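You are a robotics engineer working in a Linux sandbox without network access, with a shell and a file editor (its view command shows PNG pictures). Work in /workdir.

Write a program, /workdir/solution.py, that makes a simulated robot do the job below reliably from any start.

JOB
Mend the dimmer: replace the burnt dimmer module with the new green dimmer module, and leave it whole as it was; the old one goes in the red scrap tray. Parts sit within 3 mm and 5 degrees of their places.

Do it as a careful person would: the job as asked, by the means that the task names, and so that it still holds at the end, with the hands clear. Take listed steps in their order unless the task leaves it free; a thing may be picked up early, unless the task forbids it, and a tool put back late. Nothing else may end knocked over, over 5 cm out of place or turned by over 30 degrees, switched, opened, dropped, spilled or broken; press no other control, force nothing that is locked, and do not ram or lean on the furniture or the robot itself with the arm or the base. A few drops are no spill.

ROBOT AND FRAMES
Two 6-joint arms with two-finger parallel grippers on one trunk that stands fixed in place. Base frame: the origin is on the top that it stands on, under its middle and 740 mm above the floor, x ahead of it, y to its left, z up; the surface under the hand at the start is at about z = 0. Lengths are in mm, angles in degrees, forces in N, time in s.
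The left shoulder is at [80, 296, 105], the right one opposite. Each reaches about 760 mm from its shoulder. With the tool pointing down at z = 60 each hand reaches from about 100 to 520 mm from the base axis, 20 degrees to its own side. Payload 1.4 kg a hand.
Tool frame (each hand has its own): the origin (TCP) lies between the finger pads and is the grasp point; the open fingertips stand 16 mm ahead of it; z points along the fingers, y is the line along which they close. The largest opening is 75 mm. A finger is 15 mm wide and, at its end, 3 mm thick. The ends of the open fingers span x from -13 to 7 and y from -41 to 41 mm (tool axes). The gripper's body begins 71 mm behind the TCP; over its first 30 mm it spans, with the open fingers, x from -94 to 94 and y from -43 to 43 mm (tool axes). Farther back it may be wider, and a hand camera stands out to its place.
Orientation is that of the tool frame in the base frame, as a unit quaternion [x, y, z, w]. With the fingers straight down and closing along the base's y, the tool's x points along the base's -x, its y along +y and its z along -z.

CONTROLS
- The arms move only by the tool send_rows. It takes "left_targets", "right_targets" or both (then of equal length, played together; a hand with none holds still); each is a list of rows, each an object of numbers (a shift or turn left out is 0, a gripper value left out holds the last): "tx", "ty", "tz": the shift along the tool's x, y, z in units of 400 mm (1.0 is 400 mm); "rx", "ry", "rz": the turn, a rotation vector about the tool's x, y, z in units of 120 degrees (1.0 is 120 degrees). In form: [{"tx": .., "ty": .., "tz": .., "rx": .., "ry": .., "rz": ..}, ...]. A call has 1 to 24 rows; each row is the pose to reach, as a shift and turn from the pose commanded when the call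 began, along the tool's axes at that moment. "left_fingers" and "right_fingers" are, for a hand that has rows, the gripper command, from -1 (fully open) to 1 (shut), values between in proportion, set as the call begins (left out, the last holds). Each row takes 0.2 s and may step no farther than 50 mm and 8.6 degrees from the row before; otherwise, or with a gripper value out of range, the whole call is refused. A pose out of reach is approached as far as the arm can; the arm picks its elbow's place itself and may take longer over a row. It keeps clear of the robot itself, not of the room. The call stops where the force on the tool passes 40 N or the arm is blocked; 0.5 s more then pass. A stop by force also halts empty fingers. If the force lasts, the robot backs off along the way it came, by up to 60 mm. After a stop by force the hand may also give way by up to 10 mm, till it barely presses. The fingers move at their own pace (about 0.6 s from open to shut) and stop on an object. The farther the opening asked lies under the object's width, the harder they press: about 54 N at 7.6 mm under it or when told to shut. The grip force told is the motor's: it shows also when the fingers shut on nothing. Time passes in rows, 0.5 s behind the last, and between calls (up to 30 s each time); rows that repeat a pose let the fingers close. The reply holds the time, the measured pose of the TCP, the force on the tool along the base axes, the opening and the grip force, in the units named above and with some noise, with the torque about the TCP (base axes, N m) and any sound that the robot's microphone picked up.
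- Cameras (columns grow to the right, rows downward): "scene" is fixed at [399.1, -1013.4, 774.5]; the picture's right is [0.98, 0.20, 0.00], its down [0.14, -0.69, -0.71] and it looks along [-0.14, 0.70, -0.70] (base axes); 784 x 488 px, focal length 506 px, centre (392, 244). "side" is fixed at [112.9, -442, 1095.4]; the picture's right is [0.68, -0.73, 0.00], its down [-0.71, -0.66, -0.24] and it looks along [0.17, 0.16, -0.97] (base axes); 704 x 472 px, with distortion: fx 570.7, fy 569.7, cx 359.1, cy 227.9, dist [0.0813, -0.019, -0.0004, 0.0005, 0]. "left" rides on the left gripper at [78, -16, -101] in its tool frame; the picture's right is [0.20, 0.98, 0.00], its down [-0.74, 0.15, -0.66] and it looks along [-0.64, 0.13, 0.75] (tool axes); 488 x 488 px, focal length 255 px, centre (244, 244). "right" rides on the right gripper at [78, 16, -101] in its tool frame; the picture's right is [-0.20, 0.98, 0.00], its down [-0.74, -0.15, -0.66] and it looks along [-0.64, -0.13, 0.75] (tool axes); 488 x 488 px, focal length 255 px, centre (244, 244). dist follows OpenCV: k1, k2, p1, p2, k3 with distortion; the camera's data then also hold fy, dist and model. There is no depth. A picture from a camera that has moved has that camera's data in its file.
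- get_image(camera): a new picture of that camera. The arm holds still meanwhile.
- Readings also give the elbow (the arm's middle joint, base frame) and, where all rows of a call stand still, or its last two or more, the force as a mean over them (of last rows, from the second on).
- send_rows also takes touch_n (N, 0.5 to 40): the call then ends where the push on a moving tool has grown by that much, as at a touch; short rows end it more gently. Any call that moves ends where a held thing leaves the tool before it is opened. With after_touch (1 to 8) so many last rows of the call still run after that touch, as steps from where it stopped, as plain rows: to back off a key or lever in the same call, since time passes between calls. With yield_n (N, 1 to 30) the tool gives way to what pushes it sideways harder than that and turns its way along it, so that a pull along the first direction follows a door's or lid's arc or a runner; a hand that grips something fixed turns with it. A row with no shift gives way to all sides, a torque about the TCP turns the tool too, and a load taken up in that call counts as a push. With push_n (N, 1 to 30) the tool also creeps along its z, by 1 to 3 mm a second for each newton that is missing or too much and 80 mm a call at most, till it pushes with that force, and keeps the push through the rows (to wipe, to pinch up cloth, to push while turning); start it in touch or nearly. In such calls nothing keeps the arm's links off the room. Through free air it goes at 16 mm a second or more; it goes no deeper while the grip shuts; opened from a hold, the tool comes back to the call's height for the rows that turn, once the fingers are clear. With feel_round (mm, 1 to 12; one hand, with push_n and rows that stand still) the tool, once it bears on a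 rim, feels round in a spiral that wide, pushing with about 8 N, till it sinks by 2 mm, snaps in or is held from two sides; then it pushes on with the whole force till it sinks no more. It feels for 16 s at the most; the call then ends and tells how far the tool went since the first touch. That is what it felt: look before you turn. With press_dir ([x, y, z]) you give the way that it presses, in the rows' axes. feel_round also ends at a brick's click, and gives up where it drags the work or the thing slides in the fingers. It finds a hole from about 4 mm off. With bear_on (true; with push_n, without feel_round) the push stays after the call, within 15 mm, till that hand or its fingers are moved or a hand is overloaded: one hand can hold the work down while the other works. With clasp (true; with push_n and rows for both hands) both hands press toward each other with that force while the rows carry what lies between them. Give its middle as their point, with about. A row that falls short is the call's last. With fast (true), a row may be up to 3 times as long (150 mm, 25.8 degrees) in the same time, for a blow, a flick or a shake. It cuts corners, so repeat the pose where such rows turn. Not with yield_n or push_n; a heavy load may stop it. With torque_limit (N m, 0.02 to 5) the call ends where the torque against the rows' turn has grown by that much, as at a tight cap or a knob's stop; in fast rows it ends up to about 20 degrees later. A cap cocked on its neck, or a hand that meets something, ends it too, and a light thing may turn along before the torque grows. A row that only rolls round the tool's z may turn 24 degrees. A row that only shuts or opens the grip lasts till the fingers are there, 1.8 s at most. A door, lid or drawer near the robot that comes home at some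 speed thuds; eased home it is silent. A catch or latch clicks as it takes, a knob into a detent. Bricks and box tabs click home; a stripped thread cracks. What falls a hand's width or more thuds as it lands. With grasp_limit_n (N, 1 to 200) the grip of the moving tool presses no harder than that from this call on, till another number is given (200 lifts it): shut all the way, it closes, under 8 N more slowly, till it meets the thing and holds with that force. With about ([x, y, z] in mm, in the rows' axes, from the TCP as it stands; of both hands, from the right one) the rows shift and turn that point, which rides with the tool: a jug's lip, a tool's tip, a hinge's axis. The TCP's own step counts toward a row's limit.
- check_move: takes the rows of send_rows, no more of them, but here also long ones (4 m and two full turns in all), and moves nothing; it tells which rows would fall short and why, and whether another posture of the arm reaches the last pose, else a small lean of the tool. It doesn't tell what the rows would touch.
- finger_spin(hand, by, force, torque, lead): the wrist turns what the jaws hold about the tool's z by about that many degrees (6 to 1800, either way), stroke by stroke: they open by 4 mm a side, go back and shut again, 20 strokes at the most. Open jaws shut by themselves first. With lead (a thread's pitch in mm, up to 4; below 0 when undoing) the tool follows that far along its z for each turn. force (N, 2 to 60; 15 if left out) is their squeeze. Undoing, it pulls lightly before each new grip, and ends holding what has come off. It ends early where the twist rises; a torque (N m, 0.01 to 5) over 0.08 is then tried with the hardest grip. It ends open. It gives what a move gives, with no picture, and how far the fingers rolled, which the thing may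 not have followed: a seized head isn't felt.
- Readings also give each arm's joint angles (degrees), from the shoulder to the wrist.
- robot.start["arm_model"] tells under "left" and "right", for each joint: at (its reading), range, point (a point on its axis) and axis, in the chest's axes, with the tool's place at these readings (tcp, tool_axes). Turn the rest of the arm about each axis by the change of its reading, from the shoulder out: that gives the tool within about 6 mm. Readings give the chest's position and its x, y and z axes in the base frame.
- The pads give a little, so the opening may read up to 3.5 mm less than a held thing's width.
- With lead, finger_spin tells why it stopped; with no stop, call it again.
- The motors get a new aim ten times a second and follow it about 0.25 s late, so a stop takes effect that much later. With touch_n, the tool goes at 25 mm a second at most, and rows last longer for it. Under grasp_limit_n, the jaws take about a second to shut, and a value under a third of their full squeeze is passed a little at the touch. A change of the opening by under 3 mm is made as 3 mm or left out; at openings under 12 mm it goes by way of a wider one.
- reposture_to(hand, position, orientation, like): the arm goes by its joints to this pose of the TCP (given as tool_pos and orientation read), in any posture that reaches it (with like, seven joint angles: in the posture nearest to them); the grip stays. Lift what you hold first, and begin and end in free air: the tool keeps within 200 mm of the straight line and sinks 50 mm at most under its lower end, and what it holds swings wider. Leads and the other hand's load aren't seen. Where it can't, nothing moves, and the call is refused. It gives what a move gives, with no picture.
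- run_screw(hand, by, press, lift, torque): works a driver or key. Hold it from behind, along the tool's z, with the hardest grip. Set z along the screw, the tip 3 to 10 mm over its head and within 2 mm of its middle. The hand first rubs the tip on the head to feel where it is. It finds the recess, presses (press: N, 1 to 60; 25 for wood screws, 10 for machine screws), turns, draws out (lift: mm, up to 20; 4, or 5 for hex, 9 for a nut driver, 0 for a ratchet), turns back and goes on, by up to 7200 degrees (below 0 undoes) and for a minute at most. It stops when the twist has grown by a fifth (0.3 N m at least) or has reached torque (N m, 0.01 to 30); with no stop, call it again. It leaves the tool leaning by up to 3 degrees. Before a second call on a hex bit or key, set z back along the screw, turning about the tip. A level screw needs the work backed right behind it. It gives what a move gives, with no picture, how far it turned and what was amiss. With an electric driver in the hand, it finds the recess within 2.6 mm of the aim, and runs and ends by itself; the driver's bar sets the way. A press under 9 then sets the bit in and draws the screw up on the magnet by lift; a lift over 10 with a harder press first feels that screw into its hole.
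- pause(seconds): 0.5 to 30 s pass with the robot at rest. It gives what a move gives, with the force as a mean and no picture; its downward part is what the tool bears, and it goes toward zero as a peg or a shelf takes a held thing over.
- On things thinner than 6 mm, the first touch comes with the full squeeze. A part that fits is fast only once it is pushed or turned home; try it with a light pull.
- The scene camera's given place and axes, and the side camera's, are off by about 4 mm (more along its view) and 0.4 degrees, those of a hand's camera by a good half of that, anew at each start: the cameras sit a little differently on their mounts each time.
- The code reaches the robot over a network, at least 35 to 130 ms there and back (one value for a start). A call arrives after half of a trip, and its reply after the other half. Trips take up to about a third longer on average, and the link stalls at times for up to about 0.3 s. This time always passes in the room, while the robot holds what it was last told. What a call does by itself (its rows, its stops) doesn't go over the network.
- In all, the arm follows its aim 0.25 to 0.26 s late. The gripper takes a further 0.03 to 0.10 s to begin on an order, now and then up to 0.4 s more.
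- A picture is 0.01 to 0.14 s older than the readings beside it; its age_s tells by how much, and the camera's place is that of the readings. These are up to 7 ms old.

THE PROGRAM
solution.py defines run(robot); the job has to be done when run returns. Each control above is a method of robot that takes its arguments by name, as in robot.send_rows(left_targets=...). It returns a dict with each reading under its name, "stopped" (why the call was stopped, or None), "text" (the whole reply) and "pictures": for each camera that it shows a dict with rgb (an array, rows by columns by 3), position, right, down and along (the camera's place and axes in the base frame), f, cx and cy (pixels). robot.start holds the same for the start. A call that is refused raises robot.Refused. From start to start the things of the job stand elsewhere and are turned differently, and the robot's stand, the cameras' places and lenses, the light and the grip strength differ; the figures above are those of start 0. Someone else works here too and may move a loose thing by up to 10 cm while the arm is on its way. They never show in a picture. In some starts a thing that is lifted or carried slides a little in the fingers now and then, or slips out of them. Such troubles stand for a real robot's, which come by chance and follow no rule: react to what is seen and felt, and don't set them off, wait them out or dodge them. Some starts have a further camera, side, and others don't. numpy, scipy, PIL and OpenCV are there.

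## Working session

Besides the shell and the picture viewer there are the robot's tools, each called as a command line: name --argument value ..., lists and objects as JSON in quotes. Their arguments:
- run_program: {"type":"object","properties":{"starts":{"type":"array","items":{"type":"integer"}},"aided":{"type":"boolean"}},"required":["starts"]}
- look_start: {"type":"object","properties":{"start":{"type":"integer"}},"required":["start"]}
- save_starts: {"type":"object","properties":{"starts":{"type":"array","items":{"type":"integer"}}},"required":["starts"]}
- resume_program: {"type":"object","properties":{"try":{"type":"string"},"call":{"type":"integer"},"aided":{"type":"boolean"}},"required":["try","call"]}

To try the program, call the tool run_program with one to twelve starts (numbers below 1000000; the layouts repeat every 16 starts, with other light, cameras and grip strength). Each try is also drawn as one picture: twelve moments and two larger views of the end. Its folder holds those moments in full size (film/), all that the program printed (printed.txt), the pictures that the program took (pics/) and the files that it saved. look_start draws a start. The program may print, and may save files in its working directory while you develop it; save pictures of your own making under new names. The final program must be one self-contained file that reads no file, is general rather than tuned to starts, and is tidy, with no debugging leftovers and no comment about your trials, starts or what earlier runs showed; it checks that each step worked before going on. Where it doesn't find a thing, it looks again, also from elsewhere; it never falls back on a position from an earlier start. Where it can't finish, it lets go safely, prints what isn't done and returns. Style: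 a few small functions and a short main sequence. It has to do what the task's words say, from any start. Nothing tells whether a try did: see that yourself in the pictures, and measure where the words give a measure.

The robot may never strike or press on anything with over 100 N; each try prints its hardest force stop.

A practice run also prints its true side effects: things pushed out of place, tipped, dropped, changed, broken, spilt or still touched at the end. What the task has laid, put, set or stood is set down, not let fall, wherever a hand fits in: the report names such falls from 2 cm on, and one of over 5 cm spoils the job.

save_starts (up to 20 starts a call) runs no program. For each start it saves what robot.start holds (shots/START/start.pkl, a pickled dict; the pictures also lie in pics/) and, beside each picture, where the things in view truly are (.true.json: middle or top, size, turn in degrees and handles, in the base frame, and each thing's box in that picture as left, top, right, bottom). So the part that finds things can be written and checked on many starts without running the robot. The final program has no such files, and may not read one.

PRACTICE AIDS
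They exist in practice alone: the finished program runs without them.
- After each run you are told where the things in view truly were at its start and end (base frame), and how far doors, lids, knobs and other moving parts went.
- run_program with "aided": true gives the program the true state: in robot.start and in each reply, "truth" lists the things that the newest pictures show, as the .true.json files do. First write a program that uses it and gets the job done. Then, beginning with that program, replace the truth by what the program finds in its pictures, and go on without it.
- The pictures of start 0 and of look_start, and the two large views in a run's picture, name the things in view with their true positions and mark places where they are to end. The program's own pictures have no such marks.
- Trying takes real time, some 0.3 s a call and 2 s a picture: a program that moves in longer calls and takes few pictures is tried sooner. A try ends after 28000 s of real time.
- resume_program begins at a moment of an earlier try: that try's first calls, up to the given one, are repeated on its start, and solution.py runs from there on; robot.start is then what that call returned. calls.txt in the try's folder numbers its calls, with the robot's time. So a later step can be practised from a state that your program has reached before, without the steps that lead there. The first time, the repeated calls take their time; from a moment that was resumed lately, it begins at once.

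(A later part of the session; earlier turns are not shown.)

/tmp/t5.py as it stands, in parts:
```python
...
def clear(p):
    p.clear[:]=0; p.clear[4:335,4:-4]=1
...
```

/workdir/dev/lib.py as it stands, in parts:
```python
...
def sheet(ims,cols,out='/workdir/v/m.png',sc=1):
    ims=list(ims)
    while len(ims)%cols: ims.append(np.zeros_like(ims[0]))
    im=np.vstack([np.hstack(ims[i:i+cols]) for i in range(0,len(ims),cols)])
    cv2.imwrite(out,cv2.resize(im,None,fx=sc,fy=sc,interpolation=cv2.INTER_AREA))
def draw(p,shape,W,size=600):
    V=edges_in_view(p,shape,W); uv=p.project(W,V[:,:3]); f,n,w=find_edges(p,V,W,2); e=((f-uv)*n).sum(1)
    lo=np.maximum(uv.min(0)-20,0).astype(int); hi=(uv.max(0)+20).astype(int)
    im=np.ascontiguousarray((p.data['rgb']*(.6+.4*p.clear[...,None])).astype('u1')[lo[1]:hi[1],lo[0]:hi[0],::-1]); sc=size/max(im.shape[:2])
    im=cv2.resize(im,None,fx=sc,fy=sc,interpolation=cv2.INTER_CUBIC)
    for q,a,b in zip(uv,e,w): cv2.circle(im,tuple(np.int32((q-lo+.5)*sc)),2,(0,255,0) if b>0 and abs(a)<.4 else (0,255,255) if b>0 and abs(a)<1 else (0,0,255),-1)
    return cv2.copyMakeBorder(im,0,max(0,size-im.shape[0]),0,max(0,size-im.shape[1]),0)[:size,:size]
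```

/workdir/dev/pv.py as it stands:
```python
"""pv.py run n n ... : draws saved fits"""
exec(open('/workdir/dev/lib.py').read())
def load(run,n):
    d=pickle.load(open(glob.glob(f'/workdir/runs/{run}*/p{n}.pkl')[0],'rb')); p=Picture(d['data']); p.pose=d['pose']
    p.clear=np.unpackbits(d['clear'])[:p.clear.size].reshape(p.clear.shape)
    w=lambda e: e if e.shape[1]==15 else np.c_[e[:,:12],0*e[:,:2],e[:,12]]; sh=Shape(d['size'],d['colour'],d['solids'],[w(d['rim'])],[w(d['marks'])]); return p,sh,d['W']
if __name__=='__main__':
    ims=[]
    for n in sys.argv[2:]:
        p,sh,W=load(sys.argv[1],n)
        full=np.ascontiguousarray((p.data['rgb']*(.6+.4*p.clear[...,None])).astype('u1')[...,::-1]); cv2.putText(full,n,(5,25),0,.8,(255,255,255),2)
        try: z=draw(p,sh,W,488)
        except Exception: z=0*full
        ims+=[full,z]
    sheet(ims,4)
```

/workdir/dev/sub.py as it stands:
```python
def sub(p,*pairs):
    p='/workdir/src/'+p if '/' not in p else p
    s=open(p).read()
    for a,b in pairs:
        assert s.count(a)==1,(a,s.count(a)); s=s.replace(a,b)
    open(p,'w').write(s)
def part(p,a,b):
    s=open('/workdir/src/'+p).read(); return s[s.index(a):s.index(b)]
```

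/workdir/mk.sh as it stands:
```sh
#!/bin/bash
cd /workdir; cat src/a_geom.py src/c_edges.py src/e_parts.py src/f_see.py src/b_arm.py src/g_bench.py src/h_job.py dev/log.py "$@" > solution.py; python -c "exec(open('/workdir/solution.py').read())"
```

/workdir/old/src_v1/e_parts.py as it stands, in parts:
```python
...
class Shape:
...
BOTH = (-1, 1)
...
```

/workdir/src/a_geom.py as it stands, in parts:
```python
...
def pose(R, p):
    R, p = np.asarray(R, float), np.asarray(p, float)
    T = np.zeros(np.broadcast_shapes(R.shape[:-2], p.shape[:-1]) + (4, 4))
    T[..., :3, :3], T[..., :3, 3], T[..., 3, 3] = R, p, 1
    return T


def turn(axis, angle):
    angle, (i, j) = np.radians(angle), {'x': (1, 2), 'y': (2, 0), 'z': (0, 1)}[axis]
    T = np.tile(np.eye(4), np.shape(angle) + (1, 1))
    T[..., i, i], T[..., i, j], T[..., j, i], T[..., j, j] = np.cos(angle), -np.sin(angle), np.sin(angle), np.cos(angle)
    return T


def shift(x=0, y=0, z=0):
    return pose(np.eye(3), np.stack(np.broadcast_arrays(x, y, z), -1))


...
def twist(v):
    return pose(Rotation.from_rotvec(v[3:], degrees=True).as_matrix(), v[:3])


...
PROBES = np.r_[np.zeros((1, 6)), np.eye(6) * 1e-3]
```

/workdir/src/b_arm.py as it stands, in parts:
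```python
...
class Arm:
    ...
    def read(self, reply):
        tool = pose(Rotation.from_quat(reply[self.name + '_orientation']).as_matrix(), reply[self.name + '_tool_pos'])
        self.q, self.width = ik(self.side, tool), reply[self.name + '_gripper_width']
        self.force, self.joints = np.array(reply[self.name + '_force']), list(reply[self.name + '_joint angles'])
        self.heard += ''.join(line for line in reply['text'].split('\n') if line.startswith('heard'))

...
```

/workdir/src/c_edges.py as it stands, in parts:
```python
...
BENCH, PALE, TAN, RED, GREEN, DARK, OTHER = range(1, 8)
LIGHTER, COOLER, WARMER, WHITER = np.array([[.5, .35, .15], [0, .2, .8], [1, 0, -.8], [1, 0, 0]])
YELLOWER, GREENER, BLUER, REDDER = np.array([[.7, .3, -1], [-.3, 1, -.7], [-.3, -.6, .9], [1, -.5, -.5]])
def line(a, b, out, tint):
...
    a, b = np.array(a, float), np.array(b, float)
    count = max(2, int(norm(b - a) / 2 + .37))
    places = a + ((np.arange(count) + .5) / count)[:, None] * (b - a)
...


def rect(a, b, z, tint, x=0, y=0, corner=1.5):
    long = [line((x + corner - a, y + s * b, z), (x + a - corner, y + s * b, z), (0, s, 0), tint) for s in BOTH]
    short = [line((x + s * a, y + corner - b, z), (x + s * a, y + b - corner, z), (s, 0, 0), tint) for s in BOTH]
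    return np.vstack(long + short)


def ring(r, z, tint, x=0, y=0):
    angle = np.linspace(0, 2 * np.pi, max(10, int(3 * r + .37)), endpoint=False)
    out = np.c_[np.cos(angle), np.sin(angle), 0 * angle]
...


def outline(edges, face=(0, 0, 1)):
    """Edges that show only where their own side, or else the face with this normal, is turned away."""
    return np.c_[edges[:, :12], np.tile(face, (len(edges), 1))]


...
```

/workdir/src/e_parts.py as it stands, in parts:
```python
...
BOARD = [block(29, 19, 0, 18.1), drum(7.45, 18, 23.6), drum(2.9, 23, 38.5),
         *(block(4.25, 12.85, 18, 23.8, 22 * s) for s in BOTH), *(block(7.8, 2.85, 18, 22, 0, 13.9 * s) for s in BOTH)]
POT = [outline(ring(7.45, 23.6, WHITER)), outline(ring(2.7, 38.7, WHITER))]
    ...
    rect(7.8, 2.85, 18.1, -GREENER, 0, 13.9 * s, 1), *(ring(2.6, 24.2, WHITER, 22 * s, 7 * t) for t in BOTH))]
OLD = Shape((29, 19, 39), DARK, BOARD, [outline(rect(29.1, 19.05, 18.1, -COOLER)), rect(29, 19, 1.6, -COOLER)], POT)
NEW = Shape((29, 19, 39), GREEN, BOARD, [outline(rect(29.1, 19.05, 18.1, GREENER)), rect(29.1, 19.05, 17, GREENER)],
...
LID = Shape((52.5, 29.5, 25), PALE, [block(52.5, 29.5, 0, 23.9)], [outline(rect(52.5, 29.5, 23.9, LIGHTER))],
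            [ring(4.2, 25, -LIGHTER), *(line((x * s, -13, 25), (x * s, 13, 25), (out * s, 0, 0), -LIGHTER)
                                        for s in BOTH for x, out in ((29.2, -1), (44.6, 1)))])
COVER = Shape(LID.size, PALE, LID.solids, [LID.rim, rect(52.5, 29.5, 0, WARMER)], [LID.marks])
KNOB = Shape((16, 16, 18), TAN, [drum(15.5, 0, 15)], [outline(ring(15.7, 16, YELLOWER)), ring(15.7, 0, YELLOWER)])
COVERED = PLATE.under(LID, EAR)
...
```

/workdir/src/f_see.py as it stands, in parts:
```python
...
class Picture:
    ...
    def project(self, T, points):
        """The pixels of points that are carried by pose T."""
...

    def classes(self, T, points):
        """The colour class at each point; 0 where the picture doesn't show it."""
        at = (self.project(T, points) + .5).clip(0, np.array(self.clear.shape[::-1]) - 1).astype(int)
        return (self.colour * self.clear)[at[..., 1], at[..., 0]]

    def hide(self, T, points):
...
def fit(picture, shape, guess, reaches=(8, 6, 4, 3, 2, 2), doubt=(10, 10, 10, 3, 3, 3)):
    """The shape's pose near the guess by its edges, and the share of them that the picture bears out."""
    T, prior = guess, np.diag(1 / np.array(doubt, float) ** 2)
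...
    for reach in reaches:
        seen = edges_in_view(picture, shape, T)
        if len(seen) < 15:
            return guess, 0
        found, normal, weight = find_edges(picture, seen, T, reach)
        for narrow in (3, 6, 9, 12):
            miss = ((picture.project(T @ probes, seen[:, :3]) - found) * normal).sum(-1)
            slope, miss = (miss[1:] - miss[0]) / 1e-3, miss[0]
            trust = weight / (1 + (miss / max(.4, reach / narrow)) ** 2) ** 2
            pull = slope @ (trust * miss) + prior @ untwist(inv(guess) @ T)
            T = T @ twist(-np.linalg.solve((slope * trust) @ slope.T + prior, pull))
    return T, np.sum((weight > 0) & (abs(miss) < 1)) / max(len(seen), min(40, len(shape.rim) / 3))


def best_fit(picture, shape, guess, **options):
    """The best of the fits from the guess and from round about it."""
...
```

```bash
cd /workdir; cat > /tmp/e.py <<'E'
exec(open('/workdir/dev/sub.py').read())
sub('a_geom.py',("    return pose(Rotation.from_rotvec(v[3:], degrees=True).as_matrix(), v[:3])","    return pose(Rotation.from_rotvec(v[..., 3:], degrees=True).as_matrix(), v[..., :3])"))
sub('e_parts.py',
("OLD = Shape((29, 19, 39), DARK, BOARD, [outline(rect(29.1, 19.05, 18.1, -COOLER)), rect(29, 19, 1.6, -COOLER)], POT)",
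"""BODY = Shape((29, 19, 18), DARK, BOARD, [outline(rect(29, 19, 9 + 9 * s, -COOLER), (0, 0, s)) for s in BOTH]
             + [outline(line((29 * s, 19 * t, 1), (29 * s, 19 * t, 17), (s, 0, 0), -COOLER), (0, t, 0)) for s in BOTH for t in BOTH], POT)
OLD = Shape((29, 19, 39), DARK, BOARD, [outline(rect(29.1, 19.05, 18.1, -COOLER)), rect(29, 19, 1.6, -COOLER)], POT)"""),
("[LID.rim, rect(52.5, 29.5, 0, WARMER)]","[LID.rim, outline(rect(52.5, 29.5, 0, WARMER), (0, 0, -1))]"),
("ring(15.7, 0, YELLOWER)])","outline(ring(15.7, 0, YELLOWER), (0, 0, -1))])"))
sub('f_see.py',
('''    def classes(self, T, points):
        """The colour class at each point; 0 where the picture doesn't show it."""
        at = (self.project(T, points) + .5).clip(0, np.array(self.clear.shape[::-1]) - 1).astype(int)
        return (self.colour * self.clear)[at[..., 1], at[..., 0]]
''','''    def pixels(self, T, points):
        at = (self.project(T, points) + .5).clip(0, np.array(self.clear.shape[::-1]) - 1).astype(int)
        return at[..., 1], at[..., 0]

    def classes(self, T, points):
        """The colour class at each point; 0 where the picture doesn't show it."""
        return (self.colour * self.clear)[self.pixels(T, points)]
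'''),
("probes = np.array([twist(v) for v in PROBES])\n","probes = twist(PROBES)\n"))
open('/workdir/src/f_see.py','a').write('''

def contrast(picture, shape, poses, edges, margin):
    """How clearly the picture shows the shape's outline, at each pose."""
    view = (inv(poses) @ picture.pose)[:, None, :3, 3] - edges[:, :3]
    outer = ((view * edges[:, 6:9]).sum(-1) > 0) != ((view * edges[:, 12:]).sum(-1) > 0)
    inside, outside = (picture.pixels(poses, edges[:, :3] + s * margin * (edges[:, 6:9] + edges[:, 12:])) for s in BOTH)
    drop = ((picture.smooth[inside] - picture.smooth[outside]) * edges[:, 9:12]).sum(-1) / 25
    drop = drop.clip(-1, 1) * picture.clear[outside] * picture.clear[inside] * (picture.colour[inside] != PALE or shape.colour == PALE)
    return (drop * outer).sum(1) / outer.sum(1).clip(1)


def any_way_up(pictures, shape, place):
    """The pose of a shape that lies any way up near this place, and how clearly the pictures show it."""
    rng, foot = np.random.default_rng(0), shift(z=-shape.size[2] / 2)
    tries = pose(Rotation.random(40000, rng).as_matrix(), rng.uniform((-90, -90, 8), (90, 90, 35), (40000, 3)) + (*place[:2], 0))
    for scale, kept in ((1, 400), (.8, 200), (.6, 100), (.5, 60), (.4, 40), (.3, 30), (.2, 20), (.15, 10), (.15, 1)):
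        edges = rng.permutation(shape.rim)[:int(40 / scale)]
        scores = np.mean([contrast(picture, shape, tries @ foot, edges, 5 * scale) for picture in pictures], 0)
        best = tries[np.argsort(-scores)[:kept]]
        tries = np.r_[best, best.repeat(25, 0) @ twist(rng.normal(size=(25 * kept, 6)) * (4, 4, 4, 14, 14, 14) * scale)]
    ways = [best_fit(picture, shape, best[0] @ turn('x', flip) @ foot) for flip in (0, 180) for picture in pictures]
    return ways, scores.max(), best[0]
'''.replace("(picture.colour[inside] != PALE or shape.colour == PALE)","((picture.colour[inside] != PALE) | (shape.colour == PALE))"))
E
python /tmp/e.py; cat > /tmp/a.py <<'E'
exec(open('/workdir/dev/pv.py').read().split("if __name__")[0])
ims=[]
for run,ns,place in [('055_start401',(16,17,18,19),(240,140)),('055_start401',(12,13,14),(280,100)),('055_start405',(20,21,22),(260,-45)),('055_start405',(16,17,18),(200,-75))]:
    P=[load(run,n)[0] for n in ns]; t0=time.time()
    ways,s,b=any_way_up(P,BODY,place); print(run,round(s,2),b[:3,3],b[:3,2],round(time.time()-t0,1))
    for W,sh in ways: print('    ',round(sh,2),(W@shift(z=9))[:3,3],W[:3,2])
    for p in P[:3]:
        try: ims.append(draw(p,BODY,b@shift(z=-9),320))
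        except Exception: ims.append(np.zeros((320,320,3),'u1'))
sheet(ims,6)
E
python /tmp/a.py
```

```text
055_start401 0.64 [251.65 120.1   15.22] [-0.42  0.01 -0.91] 3.7
     0.79 [251.66 120.59  18.87] [-0.42 -0.01 -0.91]
     0.95 [252.16 121.84  17.58] [-0.43 -0.   -0.9 ]
     0.94 [250.6  119.51  14.6 ] [-0.42  0.01 -0.91]
     0.83 [253.18 117.22  11.88] [-0.42  0.01 -0.91]
     0.92 [252.51 119.2   14.  ] [ 0.44 -0.01  0.9 ]
     0.95 [251.43 121.08  15.21] [ 0.44 -0.01  0.9 ]
     0.94 [250.71 119.64  15.19] [0.44 0.01 0.9 ]
     0.86 [252.88 118.64  14.16] [0.44 0.   0.9 ]
055_start401 0.65 [252.64 119.7   16.97] [-0.48 -0.03 -0.87] 3.1
     0.88 [253.29 120.22  16.93] [-0.49 -0.07 -0.87]
     0.75 [252.29 118.16  14.71] [-0.48 -0.01 -0.88]
     0.76 [252.42 121.22  17.64] [-0.45 -0.04 -0.89]
     0.92 [253.01 119.34  14.49] [0.47 0.02 0.88]
     0.98 [252.1  118.32  15.18] [0.48 0.01 0.88]
     0.82 [251.36 120.32  15.4 ] [0.45 0.01 0.89]
055_start405 0.59 [240.59 -34.79  18.14] [ 0.98 -0.2  -0.02] 3.1
     0.73 [240.47 -35.72  18.54] [ 0.98 -0.22 -0.03]
     0.61 [240.03 -33.69  18.8 ] [ 0.98 -0.22 -0.03]
     0.59 [243.93 -34.87  17.93] [ 0.98 -0.21 -0.  ]
     0.82 [240.05 -35.49  18.07] [-0.98  0.19  0.  ]
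     0.88 [240.37 -33.58  18.49] [-0.97  0.22  0.01]
     0.75 [243.54 -34.26  17.4 ] [-0.98  0.21  0.  ]
055_start405 0.64 [240.38 -34.12  18.39] [-0.98  0.21 -0.01] 3.2
     0.78 [241.55 -34.05  18.98] [-0.98  0.21  0.  ]
     0.79 [240.15 -34.65  17.84] [-0.98  0.19 -0.  ]
     0.81 [240.09 -33.19  19.21] [-0.97  0.23 -0.01]
     0.64 [241.54 -34.06  19.  ] [ 0.98 -0.21 -0.  ]
     0.64 [239.22 -34.27  17.91] [ 0.97 -0.23  0.04]
     0.59 [239.89 -33.32  19.42] [ 0.98 -0.21  0.01]
```

View /workdir/v/m.png

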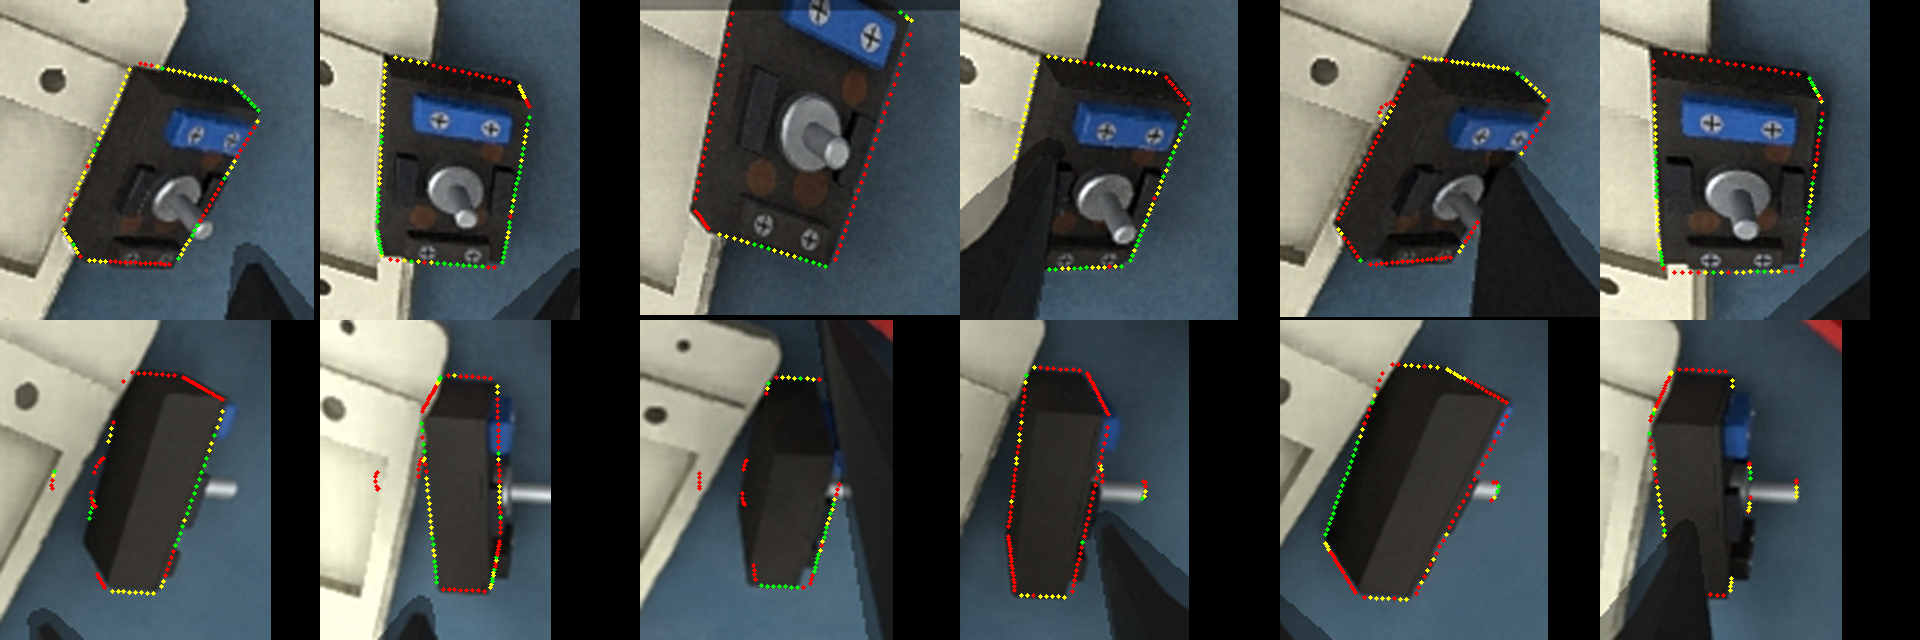

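```bash
cd /workdir; ls; wc -l src/*; cat mk.sh; cat res.sh
```

```text
dev
mk.sh
old
pics
res.sh
runs
shots
solution.py
src
start0
v
   67 src/a_geom.py
  216 src/b_arm.py
   71 src/c_edges.py
   37 src/e_parts.py
  158 src/f_see.py
  306 src/g_bench.py
  418 src/h_job.py
 1273 total
#!/bin/bash
cd /workdir; cat src/a_geom.py src/c_edges.py src/e_parts.py src/f_see.py src/b_arm.py src/g_bench.py src/h_job.py dev/log.py "$@" > solution.py; python -c "exec(open('/workdir/solution.py').read())"
#!/bin/bash
# res.sh RUN CALL [extra.py] : build a solution that resumes from a snapshot
cd /workdir; echo "STATE = '$(cat runs/$1/state$2.txt)'" > /tmp/state.py; shift 2; ./mk.sh /tmp/state.py "$@"
```

```bash
cd /workdir; cat src/a_geom.py src/c_edges.py src/e_parts.py
```

```text
"""Mend the dimmer: knob and cover off, burnt module to the tray, new module in, cover and knob on."""
import re
from contextlib import suppress
from itertools import product

import cv2
import numpy as np
from numpy.linalg import inv, norm
from scipy.spatial.transform import Rotation


class Trouble(Exception):
    """A step did not work."""


class Lost(Trouble):
    def __init__(self, thing):
        super().__init__(f'the {thing.name} is not where it was expected')
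        self.thing = thing


# ---------------------------------------------------------------- poses (4 x 4, mm and degrees)

def pose(R, p):
    R, p = np.asarray(R, float), np.asarray(p, float)
    T = np.zeros(np.broadcast_shapes(R.shape[:-2], p.shape[:-1]) + (4, 4))
    T[..., :3, :3], T[..., :3, 3], T[..., 3, 3] = R, p, 1
    return T


def turn(axis, angle):
    angle, (i, j) = np.radians(angle), {'x': (1, 2), 'y': (2, 0), 'z': (0, 1)}[axis]
    T = np.tile(np.eye(4), np.shape(angle) + (1, 1))
    T[..., i, i], T[..., i, j], T[..., j, i], T[..., j, j] = np.cos(angle), -np.sin(angle), np.sin(angle), np.cos(angle)
    return T


def shift(x=0, y=0, z=0):
    return pose(np.eye(3), np.stack(np.broadcast_arrays(x, y, z), -1))


def flat(x, y, yaw, z=0):
    return shift(x, y, z) @ turn('z', yaw)


def apply(T, points):
    return points @ np.swapaxes(T[..., :3, :3], -1, -2) + T[..., None, :3, 3]


def twist(v):
    return pose(Rotation.from_rotvec(v[..., 3:], degrees=True).as_matrix(), v[..., :3])


def untwist(T):
    return np.r_[T[:3, 3], Rotation.from_matrix(T[:3, :3]).as_rotvec(degrees=True)]


def heading(T):
    return np.degrees(np.arctan2(T[..., 1, 0], T[..., 0, 0]))


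def level(T):
    return flat(T[0, 3], T[1, 3], heading(T))


DOWN, HALF = turn('y', 180), turn('z', 180)
PROBES = np.r_[np.zeros((1, 6)), np.eye(6) * 1e-3]


# ---------------------------------------------------------------- shapes: edges to be seen and convex solids

BOTH = (-1, 1)
BENCH, PALE, TAN, RED, GREEN, DARK, OTHER = range(1, 8)
LIGHTER, COOLER, WARMER, WHITER = np.array([[.5, .35, .15], [0, .2, .8], [1, 0, -.8], [1, 0, 0]])
YELLOWER, GREENER, BLUER, REDDER = np.array([[.7, .3, -1], [-.3, 1, -.7], [-.3, -.6, .9], [1, -.5, -.5]])


def line(a, b, out, tint):
    """Edge points as rows: place, way along, way out, the tint that is stronger inside, and a face (see outline)."""
    a, b = np.array(a, float), np.array(b, float)
    count = max(2, int(norm(b - a) / 2 + .37))
    places = a + ((np.arange(count) + .5) / count)[:, None] * (b - a)
    return np.c_[places, np.tile(np.r_[(b - a) / norm(b - a), out, tint, 0, 0, 0], (count, 1))]


def rect(a, b, z, tint, x=0, y=0, corner=1.5):
    long = [line((x + corner - a, y + s * b, z), (x + a - corner, y + s * b, z), (0, s, 0), tint) for s in BOTH]
    short = [line((x + s * a, y + corner - b, z), (x + s * a, y + b - corner, z), (s, 0, 0), tint) for s in BOTH]
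    return np.vstack(long + short)


def ring(r, z, tint, x=0, y=0):
    angle = np.linspace(0, 2 * np.pi, max(10, int(3 * r + .37)), endpoint=False)
    out = np.c_[np.cos(angle), np.sin(angle), 0 * angle]
    return np.c_[out * r + (x, y, z), np.cross((0, 0, 1), out), out, np.tile(np.r_[tint, 0, 0, 0], (len(out), 1))]


def outline(edges, face=(0, 0, 1)):
    """Edges that show only where their own side, or else the face with this normal, is turned away."""
    return np.c_[edges[:, :12], np.tile(face, (len(edges), 1))]


def block(a, b, low, high, x=0, y=0):
    """A solid as rows: a face's normal and its distance from the origin."""
    return np.c_[np.r_[np.eye(3), -np.eye(3)], [a + x, b + y, high, a - x, b - y, -low]]


def drum(r, low, high):
    angle = np.arange(16) * np.pi / 8
    sides = np.c_[np.cos(angle), np.sin(angle), 0 * angle, 0 * angle + .98 * r]
    return np.r_[sides, [[0, 0, 1, high], [0, 0, -1, -low]]]


class Shape:
    """The origin lies under its middle; size is half length, half width and height; marks are inner edges."""

    def __init__(self, size, colour, solids, rim, marks=(), hull=None):
        self.size, self.colour, self.solids = np.array(size, float), colour, solids
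        self.rim, self.marks = np.vstack(rim), np.vstack([np.zeros((0, 15)), *marks])
        self.hull = block(*size[:2], 0, size[2]) if hull is None else hull
        self.corners = np.array([(x, y, z) for x in BOTH for y in BOTH for z in (0, 1)]) * self.size

    def under(self, top, z):
        """This shape with another one seated on it at height z."""
        lifted = [solid + np.c_[0 * solid[:, :3], z * solid[:, 2]] for solid in top.solids]
        rim, marks = top.rim + z * np.eye(15)[2], top.marks + z * np.eye(15)[2]
        edges = ([self.rim, rim], [self.marks, marks]) if top.colour == self.colour else ([self.rim], [self.marks, rim, marks])
        return Shape(np.maximum(self.size, top.size + (0, 0, z)), self.colour, self.solids + lifted, *edges)

    def entry(self, eye, points):
        """How far on the way from the eye to each point the shape is met (1 at the point, inf if never)."""
        met = np.full(len(points), np.inf)
        for solid in self.solids:
            rate = (points - eye) @ solid[:, :3].T + 1e-9
            share = (solid[:, 3] - .3 - solid[:, :3] @ eye) / rate
            near, far = np.where(rate < 0, share, 0).max(1), np.where(rate > 0, share, np.inf).min(1)
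            met = np.minimum(met, np.where(near < far, near, np.inf))
        return met


FLOOR, EAR, RIM, KNOB_SEAT, SHAFT = 4, 8, 12, 34, 43
PLATE = Shape((73, 29.5, EAR), PALE, [block(73, 29.5, 0, 7.5)],
              [outline(rect(73, 29.5, 7.5, LIGHTER, corner=8)), rect(73, 29.5, .3, WARMER, corner=8)],
              [ring(2.1, 7.8, -LIGHTER, 63 * s) for s in BOTH])
BASE = Shape((73, 29.5, RIM), PALE, PLATE.solids + [block(49.8, 26.8, EAR, 11.5)], [PLATE.rim],
             [PLATE.marks, rect(29.3, 19.3, RIM, -LIGHTER), *(ring(3.8, RIM, -LIGHTER, 39 * s) for s in BOTH)])
BOARD = [block(29, 19, 0, 18.1), drum(7.45, 18, 23.6), drum(2.9, 23, 38.5),
         *(block(4.25, 12.85, 18, 23.8, 22 * s) for s in BOTH), *(block(7.8, 2.85, 18, 22, 0, 13.9 * s) for s in BOTH)]
POT = [outline(ring(7.45, 23.6, WHITER)), outline(ring(2.7, 38.7, WHITER))]
FITTINGS = [edges for s in BOTH for edges in (
    outline(rect(4.25, 12.85, 23.8, BLUER, 22 * s, 0, 1)), rect(4.25, 12.85, 18.1, BLUER, 22 * s, 0, 1),
    rect(7.8, 2.85, 18.1, -GREENER, 0, 13.9 * s, 1), *(ring(2.6, 24.2, WHITER, 22 * s, 7 * t) for t in BOTH))]
BODY = Shape((29, 19, 18), DARK, BOARD, [outline(rect(29, 19, 9 + 9 * s, -COOLER), (0, 0, s)) for s in BOTH]
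             + [outline(line((29 * s, 19 * t, 1), (29 * s, 19 * t, 17), (s, 0, 0), -COOLER), (0, t, 0)) for s in BOTH for t in BOTH], POT)
OLD = Shape((29, 19, 39), DARK, BOARD, [outline(rect(29.1, 19.05, 18.1, -COOLER)), rect(29, 19, 1.6, -COOLER)], POT)
NEW = Shape((29, 19, 39), GREEN, BOARD, [outline(rect(29.1, 19.05, 18.1, GREENER)), rect(29.1, 19.05, 17, GREENER)],
            POT + FITTINGS + [rect(29, 19, 1.6, -COOLER)])
LID = Shape((52.5, 29.5, 25), PALE, [block(52.5, 29.5, 0, 23.9)], [outline(rect(52.5, 29.5, 23.9, LIGHTER))],
            [ring(4.2, 25, -LIGHTER), *(line((x * s, -13, 25), (x * s, 13, 25), (out * s, 0, 0), -LIGHTER)
                                        for s in BOTH for x, out in ((29.2, -1), (44.6, 1)))])
COVER = Shape(LID.size, PALE, LID.solids, [LID.rim, outline(rect(52.5, 29.5, 0, WARMER), (0, 0, -1))], [LID.marks])
KNOB = Shape((16, 16, 18), TAN, [drum(15.5, 0, 15)], [outline(ring(15.7, 16, YELLOWER)), outline(ring(15.7, 0, YELLOWER), (0, 0, -1))])
COVERED = PLATE.under(LID, EAR)
WHOLE = COVERED.under(KNOB, KNOB_SEAT)
TRAY = Shape((65, 50, 30), RED, [block(65, 50, 0, 29)],
             [outline(rect(65, 50, 29, REDDER, corner=8)), rect(65, 50, 1, REDDER, corner=8)])
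LEAFLET = Shape((210, 97, 265), PALE, [],
                [line((-210, y, z), (210, y, z), (0, .454 * s, .891 * s), LIGHTER) for y, z, s in ((-97, 0, -1), (37, 265, 1))]
                + [line((210 * s, -97, 0), (210 * s, y, z), (s, 0, 0), LIGHTER) for s in BOTH for y, z in ((37, 265), (97, 0))],
                hull=np.r_[block(210, 97, 0, 265), [[0, -.891, .454, 86], [0, .975, .221, 105]]])
FINGER = np.array([(7, 0, 16), (7, 2, 16), (8, 26, -60), (-70, 0, -60)], float)
FINGERS = Shape((0, 0, 0), DARK, [],
                [line(np.multiply(a, (1, s, 1)), np.multiply(b, (1, s, 1)), (0, out * s, 0), -COOLER) for s in BOTH
                 for a, b, out in (((-7.4, 36.45, 8), (-37.55, 38.25, -25), -1), ((7.55, 39.15, 13), (7.45, 42.2, -3), 1),
                                   ((7.7, 42.3, -10), (7.6, 54.85, -40), 1))])
```

```bash
cd /workdir; cat src/f_see.py
```

```text
# ---------------------------------------------------------------- finding shapes in pictures

# The worth of an edge by what lies inside (rows) and outside it: not shown, bench, something else, the shape's colour.
PAIRS = np.array([[0, 0, 0, 0], [-.3, -.3, -.3, -.3], [0, .3, 0, -.1], [.2, 1, .5, .1]])


class Picture:
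    """A picture with its camera's pose, each pixel's colour class, and a mask of what it shows clearly."""

    def __init__(self, data):
        self.data = data
        axes = Rotation.from_matrix(np.c_[data['right'], data['down'], data['along']])
        self.pose = pose(axes.as_matrix(), data['position'])
        self.smooth = cv2.GaussianBlur(data['rgb'].astype('f4'), (0, 0), .6)
        self.clear = np.zeros(self.smooth.shape[:2], 'u1')
        self.clear[4:-4, 4:-4] = 1
        r, g, b = np.log(self.smooth + 4).transpose(2, 0, 1)
        warm, green, light = r - b, g - (r + b) / 2, (r + g + b) / 3
        blue = (abs(warm + .42) < .25) & (abs(green - .05) < .08)
        light -= np.median(light[blue]) if blue.mean() > .05 else 4.4
        self.colour = np.select(
            [(green > .19) & (abs(warm + .3) < .55), (warm > .4) & (green < -.15), light < -.65, blue,
             (abs(warm - .65) < .3) & (green > .04), (abs(warm - .05) < .25) & (light > .3)],
            [GREEN, RED, DARK, BENCH, TAN, PALE], OTHER).astype('u1')

    def project(self, T, points):
        """The pixels of points that are carried by pose T."""
        points = apply(inv(self.pose) @ T, points)
        xy = points[..., :2] / points[..., 2:].clip(1)
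        if 'dist' in self.data:
            r2 = (xy ** 2).sum(-1, keepdims=True).clip(0, 1.5)
            xy = xy * (1 + self.data['dist'][0] * r2 + self.data['dist'][1] * r2 ** 2)
        return xy * (self.data['f'], self.data.get('fy', self.data['f'])) + (self.data['cx'] - .5, self.data['cy'] - .5)

    def pixels(self, T, points):
        at = (self.project(T, points) + .5).clip(0, np.array(self.clear.shape[::-1]) - 1).astype(int)
        return at[..., 1], at[..., 0]

    def classes(self, T, points):
        """The colour class at each point; 0 where the picture doesn't show it."""
        return (self.colour * self.clear)[self.pixels(T, points)]

    def hide(self, T, points):
        """Leave out the outline of these points."""
        hull = cv2.convexHull(np.int32(self.project(T, points).clip(-2000, 2000)))
        cv2.fillPoly(self.clear, [hull], 0)
        cv2.polylines(self.clear, [hull], True, 0, 5)

    def hide_balls(self, centres, radii):
        depths = apply(inv(self.pose), centres)[:, 2]
        for at, depth, r in zip(self.project(np.eye(4), centres), depths, radii):
            if depth > r and abs(at).max() < 1200:
                cv2.circle(self.clear, np.int32(at).tolist(), int(self.data['f'] * (r + 6) / depth), 0, -1)


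def likeness(picture, shape, poses, edges, margin):
    """How well these edges part the shape's colour from the bench, at each pose."""
    kind = np.full(8, 2)
    kind[shape.colour], kind[BENCH], kind[0] = 3, 1, 0
    inside, outside = (kind[picture.classes(poses, edges[:, :3] + s * margin * edges[:, 6:9])] for s in BOTH)
    score = PAIRS[inside, outside].mean(-1)
    if shape is LEAFLET:    # it faces the robot
        score *= (poses[..., :3, 1] * poses[..., :3, 3]).sum(-1) > 0
    if shape.colour != PALE:
        score -= (picture.classes(poses, edges[:12, :3] + 2 * shape.size[1] * edges[:12, 6:9]) == shape.colour).mean(-1)
    return score


def search(pictures, shape, middle, span, height=0):
    """Where, within span of the middle, the shape lies on the bench by its colour, and how well it matches."""
    rng, step = np.random.default_rng(0), .4 * shape.size[1]
    count = min(int(12 * span[0] * span[1] * shape.size[0] / step ** 3), 150000)
    tries = rng.uniform(-1, 1, (count, 4)) * (*span, 180, 0) + (*middle[:2], 0, 0)
    for scale, kept in ((1, 200), (.7, 100), (.5, 50), (.35, 25), (.25, 12), (.18, 8), (.12, 5), (.12, 1)):
        edges, margin = rng.permutation(shape.rim)[:int(30 / scale)], max(scale * step, 3)
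        scores = np.hstack([norm([likeness(picture, shape, flat(*some.T), edges, margin).clip(0) for picture in pictures], axis=0)
                            for some in np.array_split(tries, len(tries) // 4000 + 1)])
        best = tries[np.argsort(-scores)[:kept]]
        near = best.repeat(15, 0) + rng.normal(size=(15 * len(best), 4)) * (.6 * step, .6 * step, 12, height) * scale
        tries = np.vstack([best + (0, 0, yaw, 0) for yaw in (0, 90, 180)] + [near])
    return flat(*best[0]), scores.max()


def find_edges(picture, edges, T, reach):
    """For each edge point: the nearest such edge in the picture, its normal there, and a weight."""
    at, along, out = (picture.project(T, edges[:, :3] + d) for d in (0, .1 * edges[:, 3:6], .1 * edges[:, 6:9]))
    normal = (along - at)[:, ::-1] * (-1, 1)
    normal *= (np.where((normal * (out - at)).sum(1) < 0, -1, 1) / norm(normal, axis=1))[:, None]
    steps = np.arange(-reach - 1, reach + 1.1, .5)
    grid = (at[:, None] + steps[:, None] * normal[:, None]).astype('f4')
    across = cv2.remap(picture.smooth, grid, None, cv2.INTER_CUBIC, borderMode=cv2.BORDER_REPLICATE)
    tint = (across * edges[:, None, 9:12]).sum(2)
    drop, steps = tint[:, :-4] - tint[:, 4:], steps[3:-3]
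    a, b, c = drop[:, :-2], drop[:, 1:-1], drop[:, 2:]
    peaks = (b >= a) * (b > c) * b.clip(0)
    best = np.arange(len(at)), (peaks * np.exp(-.5 * (steps / reach) ** 2)).argmax(1)
    offset = steps[best[1]] + .25 * (a - c)[best] / np.minimum((a - 2 * b + c)[best], -1e-6)
    weight = (peaks[best] / 20).clip(0, 1) * (peaks[best] > 5)
    return at + normal * offset.clip(-reach, reach)[:, None], normal, weight


def edges_in_view(picture, shape, T):
    edges, eye = np.r_[shape.rim, shape.marks], (inv(T) @ picture.pose)[:3, 3]
    facing = np.all([((eye - edges[:, :3]) * normal).sum(1) > 0 for normal in (edges[:, 6:9], edges[:, 12:])], 0)
    return edges[(picture.classes(T, edges[:, :3]) > 0) & ~facing & (shape.entry(eye, edges[:, :3]) > 1)]


def fit(picture, shape, guess, reaches=(8, 6, 4, 3, 2, 2), doubt=(10, 10, 10, 3, 3, 3)):
    """The shape's pose near the guess by its edges, and the share of them that the picture bears out."""
    T, prior = guess, np.diag(1 / np.array(doubt, float) ** 2)
    probes = twist(PROBES)
    for reach in reaches:
        seen = edges_in_view(picture, shape, T)
        if len(seen) < 15:
            return guess, 0
        found, normal, weight = find_edges(picture, seen, T, reach)
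        for narrow in (3, 6, 9, 12):
            miss = ((picture.project(T @ probes, seen[:, :3]) - found) * normal).sum(-1)
            slope, miss = (miss[1:] - miss[0]) / 1e-3, miss[0]
            trust = weight / (1 + (miss / max(.4, reach / narrow)) ** 2) ** 2
            pull = slope @ (trust * miss) + prior @ untwist(inv(guess) @ T)
            T = T @ twist(-np.linalg.solve((slope * trust) @ slope.T + prior, pull))
    return T, np.sum((weight > 0) & (abs(miss) < 1)) / max(len(seen), min(40, len(shape.rim) / 3))


def best_fit(picture, shape, guess, **options):
    """The best of the fits from the guess and from round about it."""
    best = guess, 0
    for nudge in [(0, 0, 0)] + [4 * k * s * axis for k in (1, 2) for axis in np.eye(3) for s in BOTH]:
        best = max(best, fit(picture, shape, guess @ shift(*nudge), **options), key=lambda result: result[1])
        if best[1] > .88:
            break
    return best


def contrast(picture, shape, poses, edges, margin):
    """How clearly the picture shows the shape's outline, at each pose."""
    view = (inv(poses) @ picture.pose)[:, None, :3, 3] - edges[:, :3]
    outer = ((view * edges[:, 6:9]).sum(-1) > 0) != ((view * edges[:, 12:]).sum(-1) > 0)
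    inside, outside = (picture.pixels(poses, edges[:, :3] + s * margin * (edges[:, 6:9] + edges[:, 12:])) for s in BOTH)
    drop = ((picture.smooth[inside] - picture.smooth[outside]) * edges[:, 9:12]).sum(-1) / 25
    drop = drop.clip(-1, 1) * picture.clear[outside] * picture.clear[inside] * ((picture.colour[inside] != PALE) | (shape.colour == PALE))
    return (drop * outer).sum(1) / outer.sum(1).clip(1)


def any_way_up(pictures, shape, place):
    """The pose of a shape that lies any way up near this place, and how clearly the pictures show it."""
    rng, foot = np.random.default_rng(0), shift(z=-shape.size[2] / 2)
    tries = pose(Rotation.random(40000, rng).as_matrix(), rng.uniform((-90, -90, 8), (90, 90, 35), (40000, 3)) + (*place[:2], 0))
    for scale, kept in ((1, 400), (.8, 200), (.6, 100), (.5, 60), (.4, 40), (.3, 30), (.2, 20), (.15, 10), (.15, 1)):
        edges = rng.permutation(shape.rim)[:int(40 / scale)]
        scores = np.mean([contrast(picture, shape, tries @ foot, edges, 5 * scale) for picture in pictures], 0)
        best = tries[np.argsort(-scores)[:kept]]
        tries = np.r_[best, best.repeat(25, 0) @ twist(rng.normal(size=(25 * kept, 6)) * (4, 4, 4, 14, 14, 14) * scale)]
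    ways = [best_fit(picture, shape, best[0] @ turn('x', flip) @ foot) for flip in (0, 180) for picture in pictures]
    return ways, scores.max(), best[0]
```

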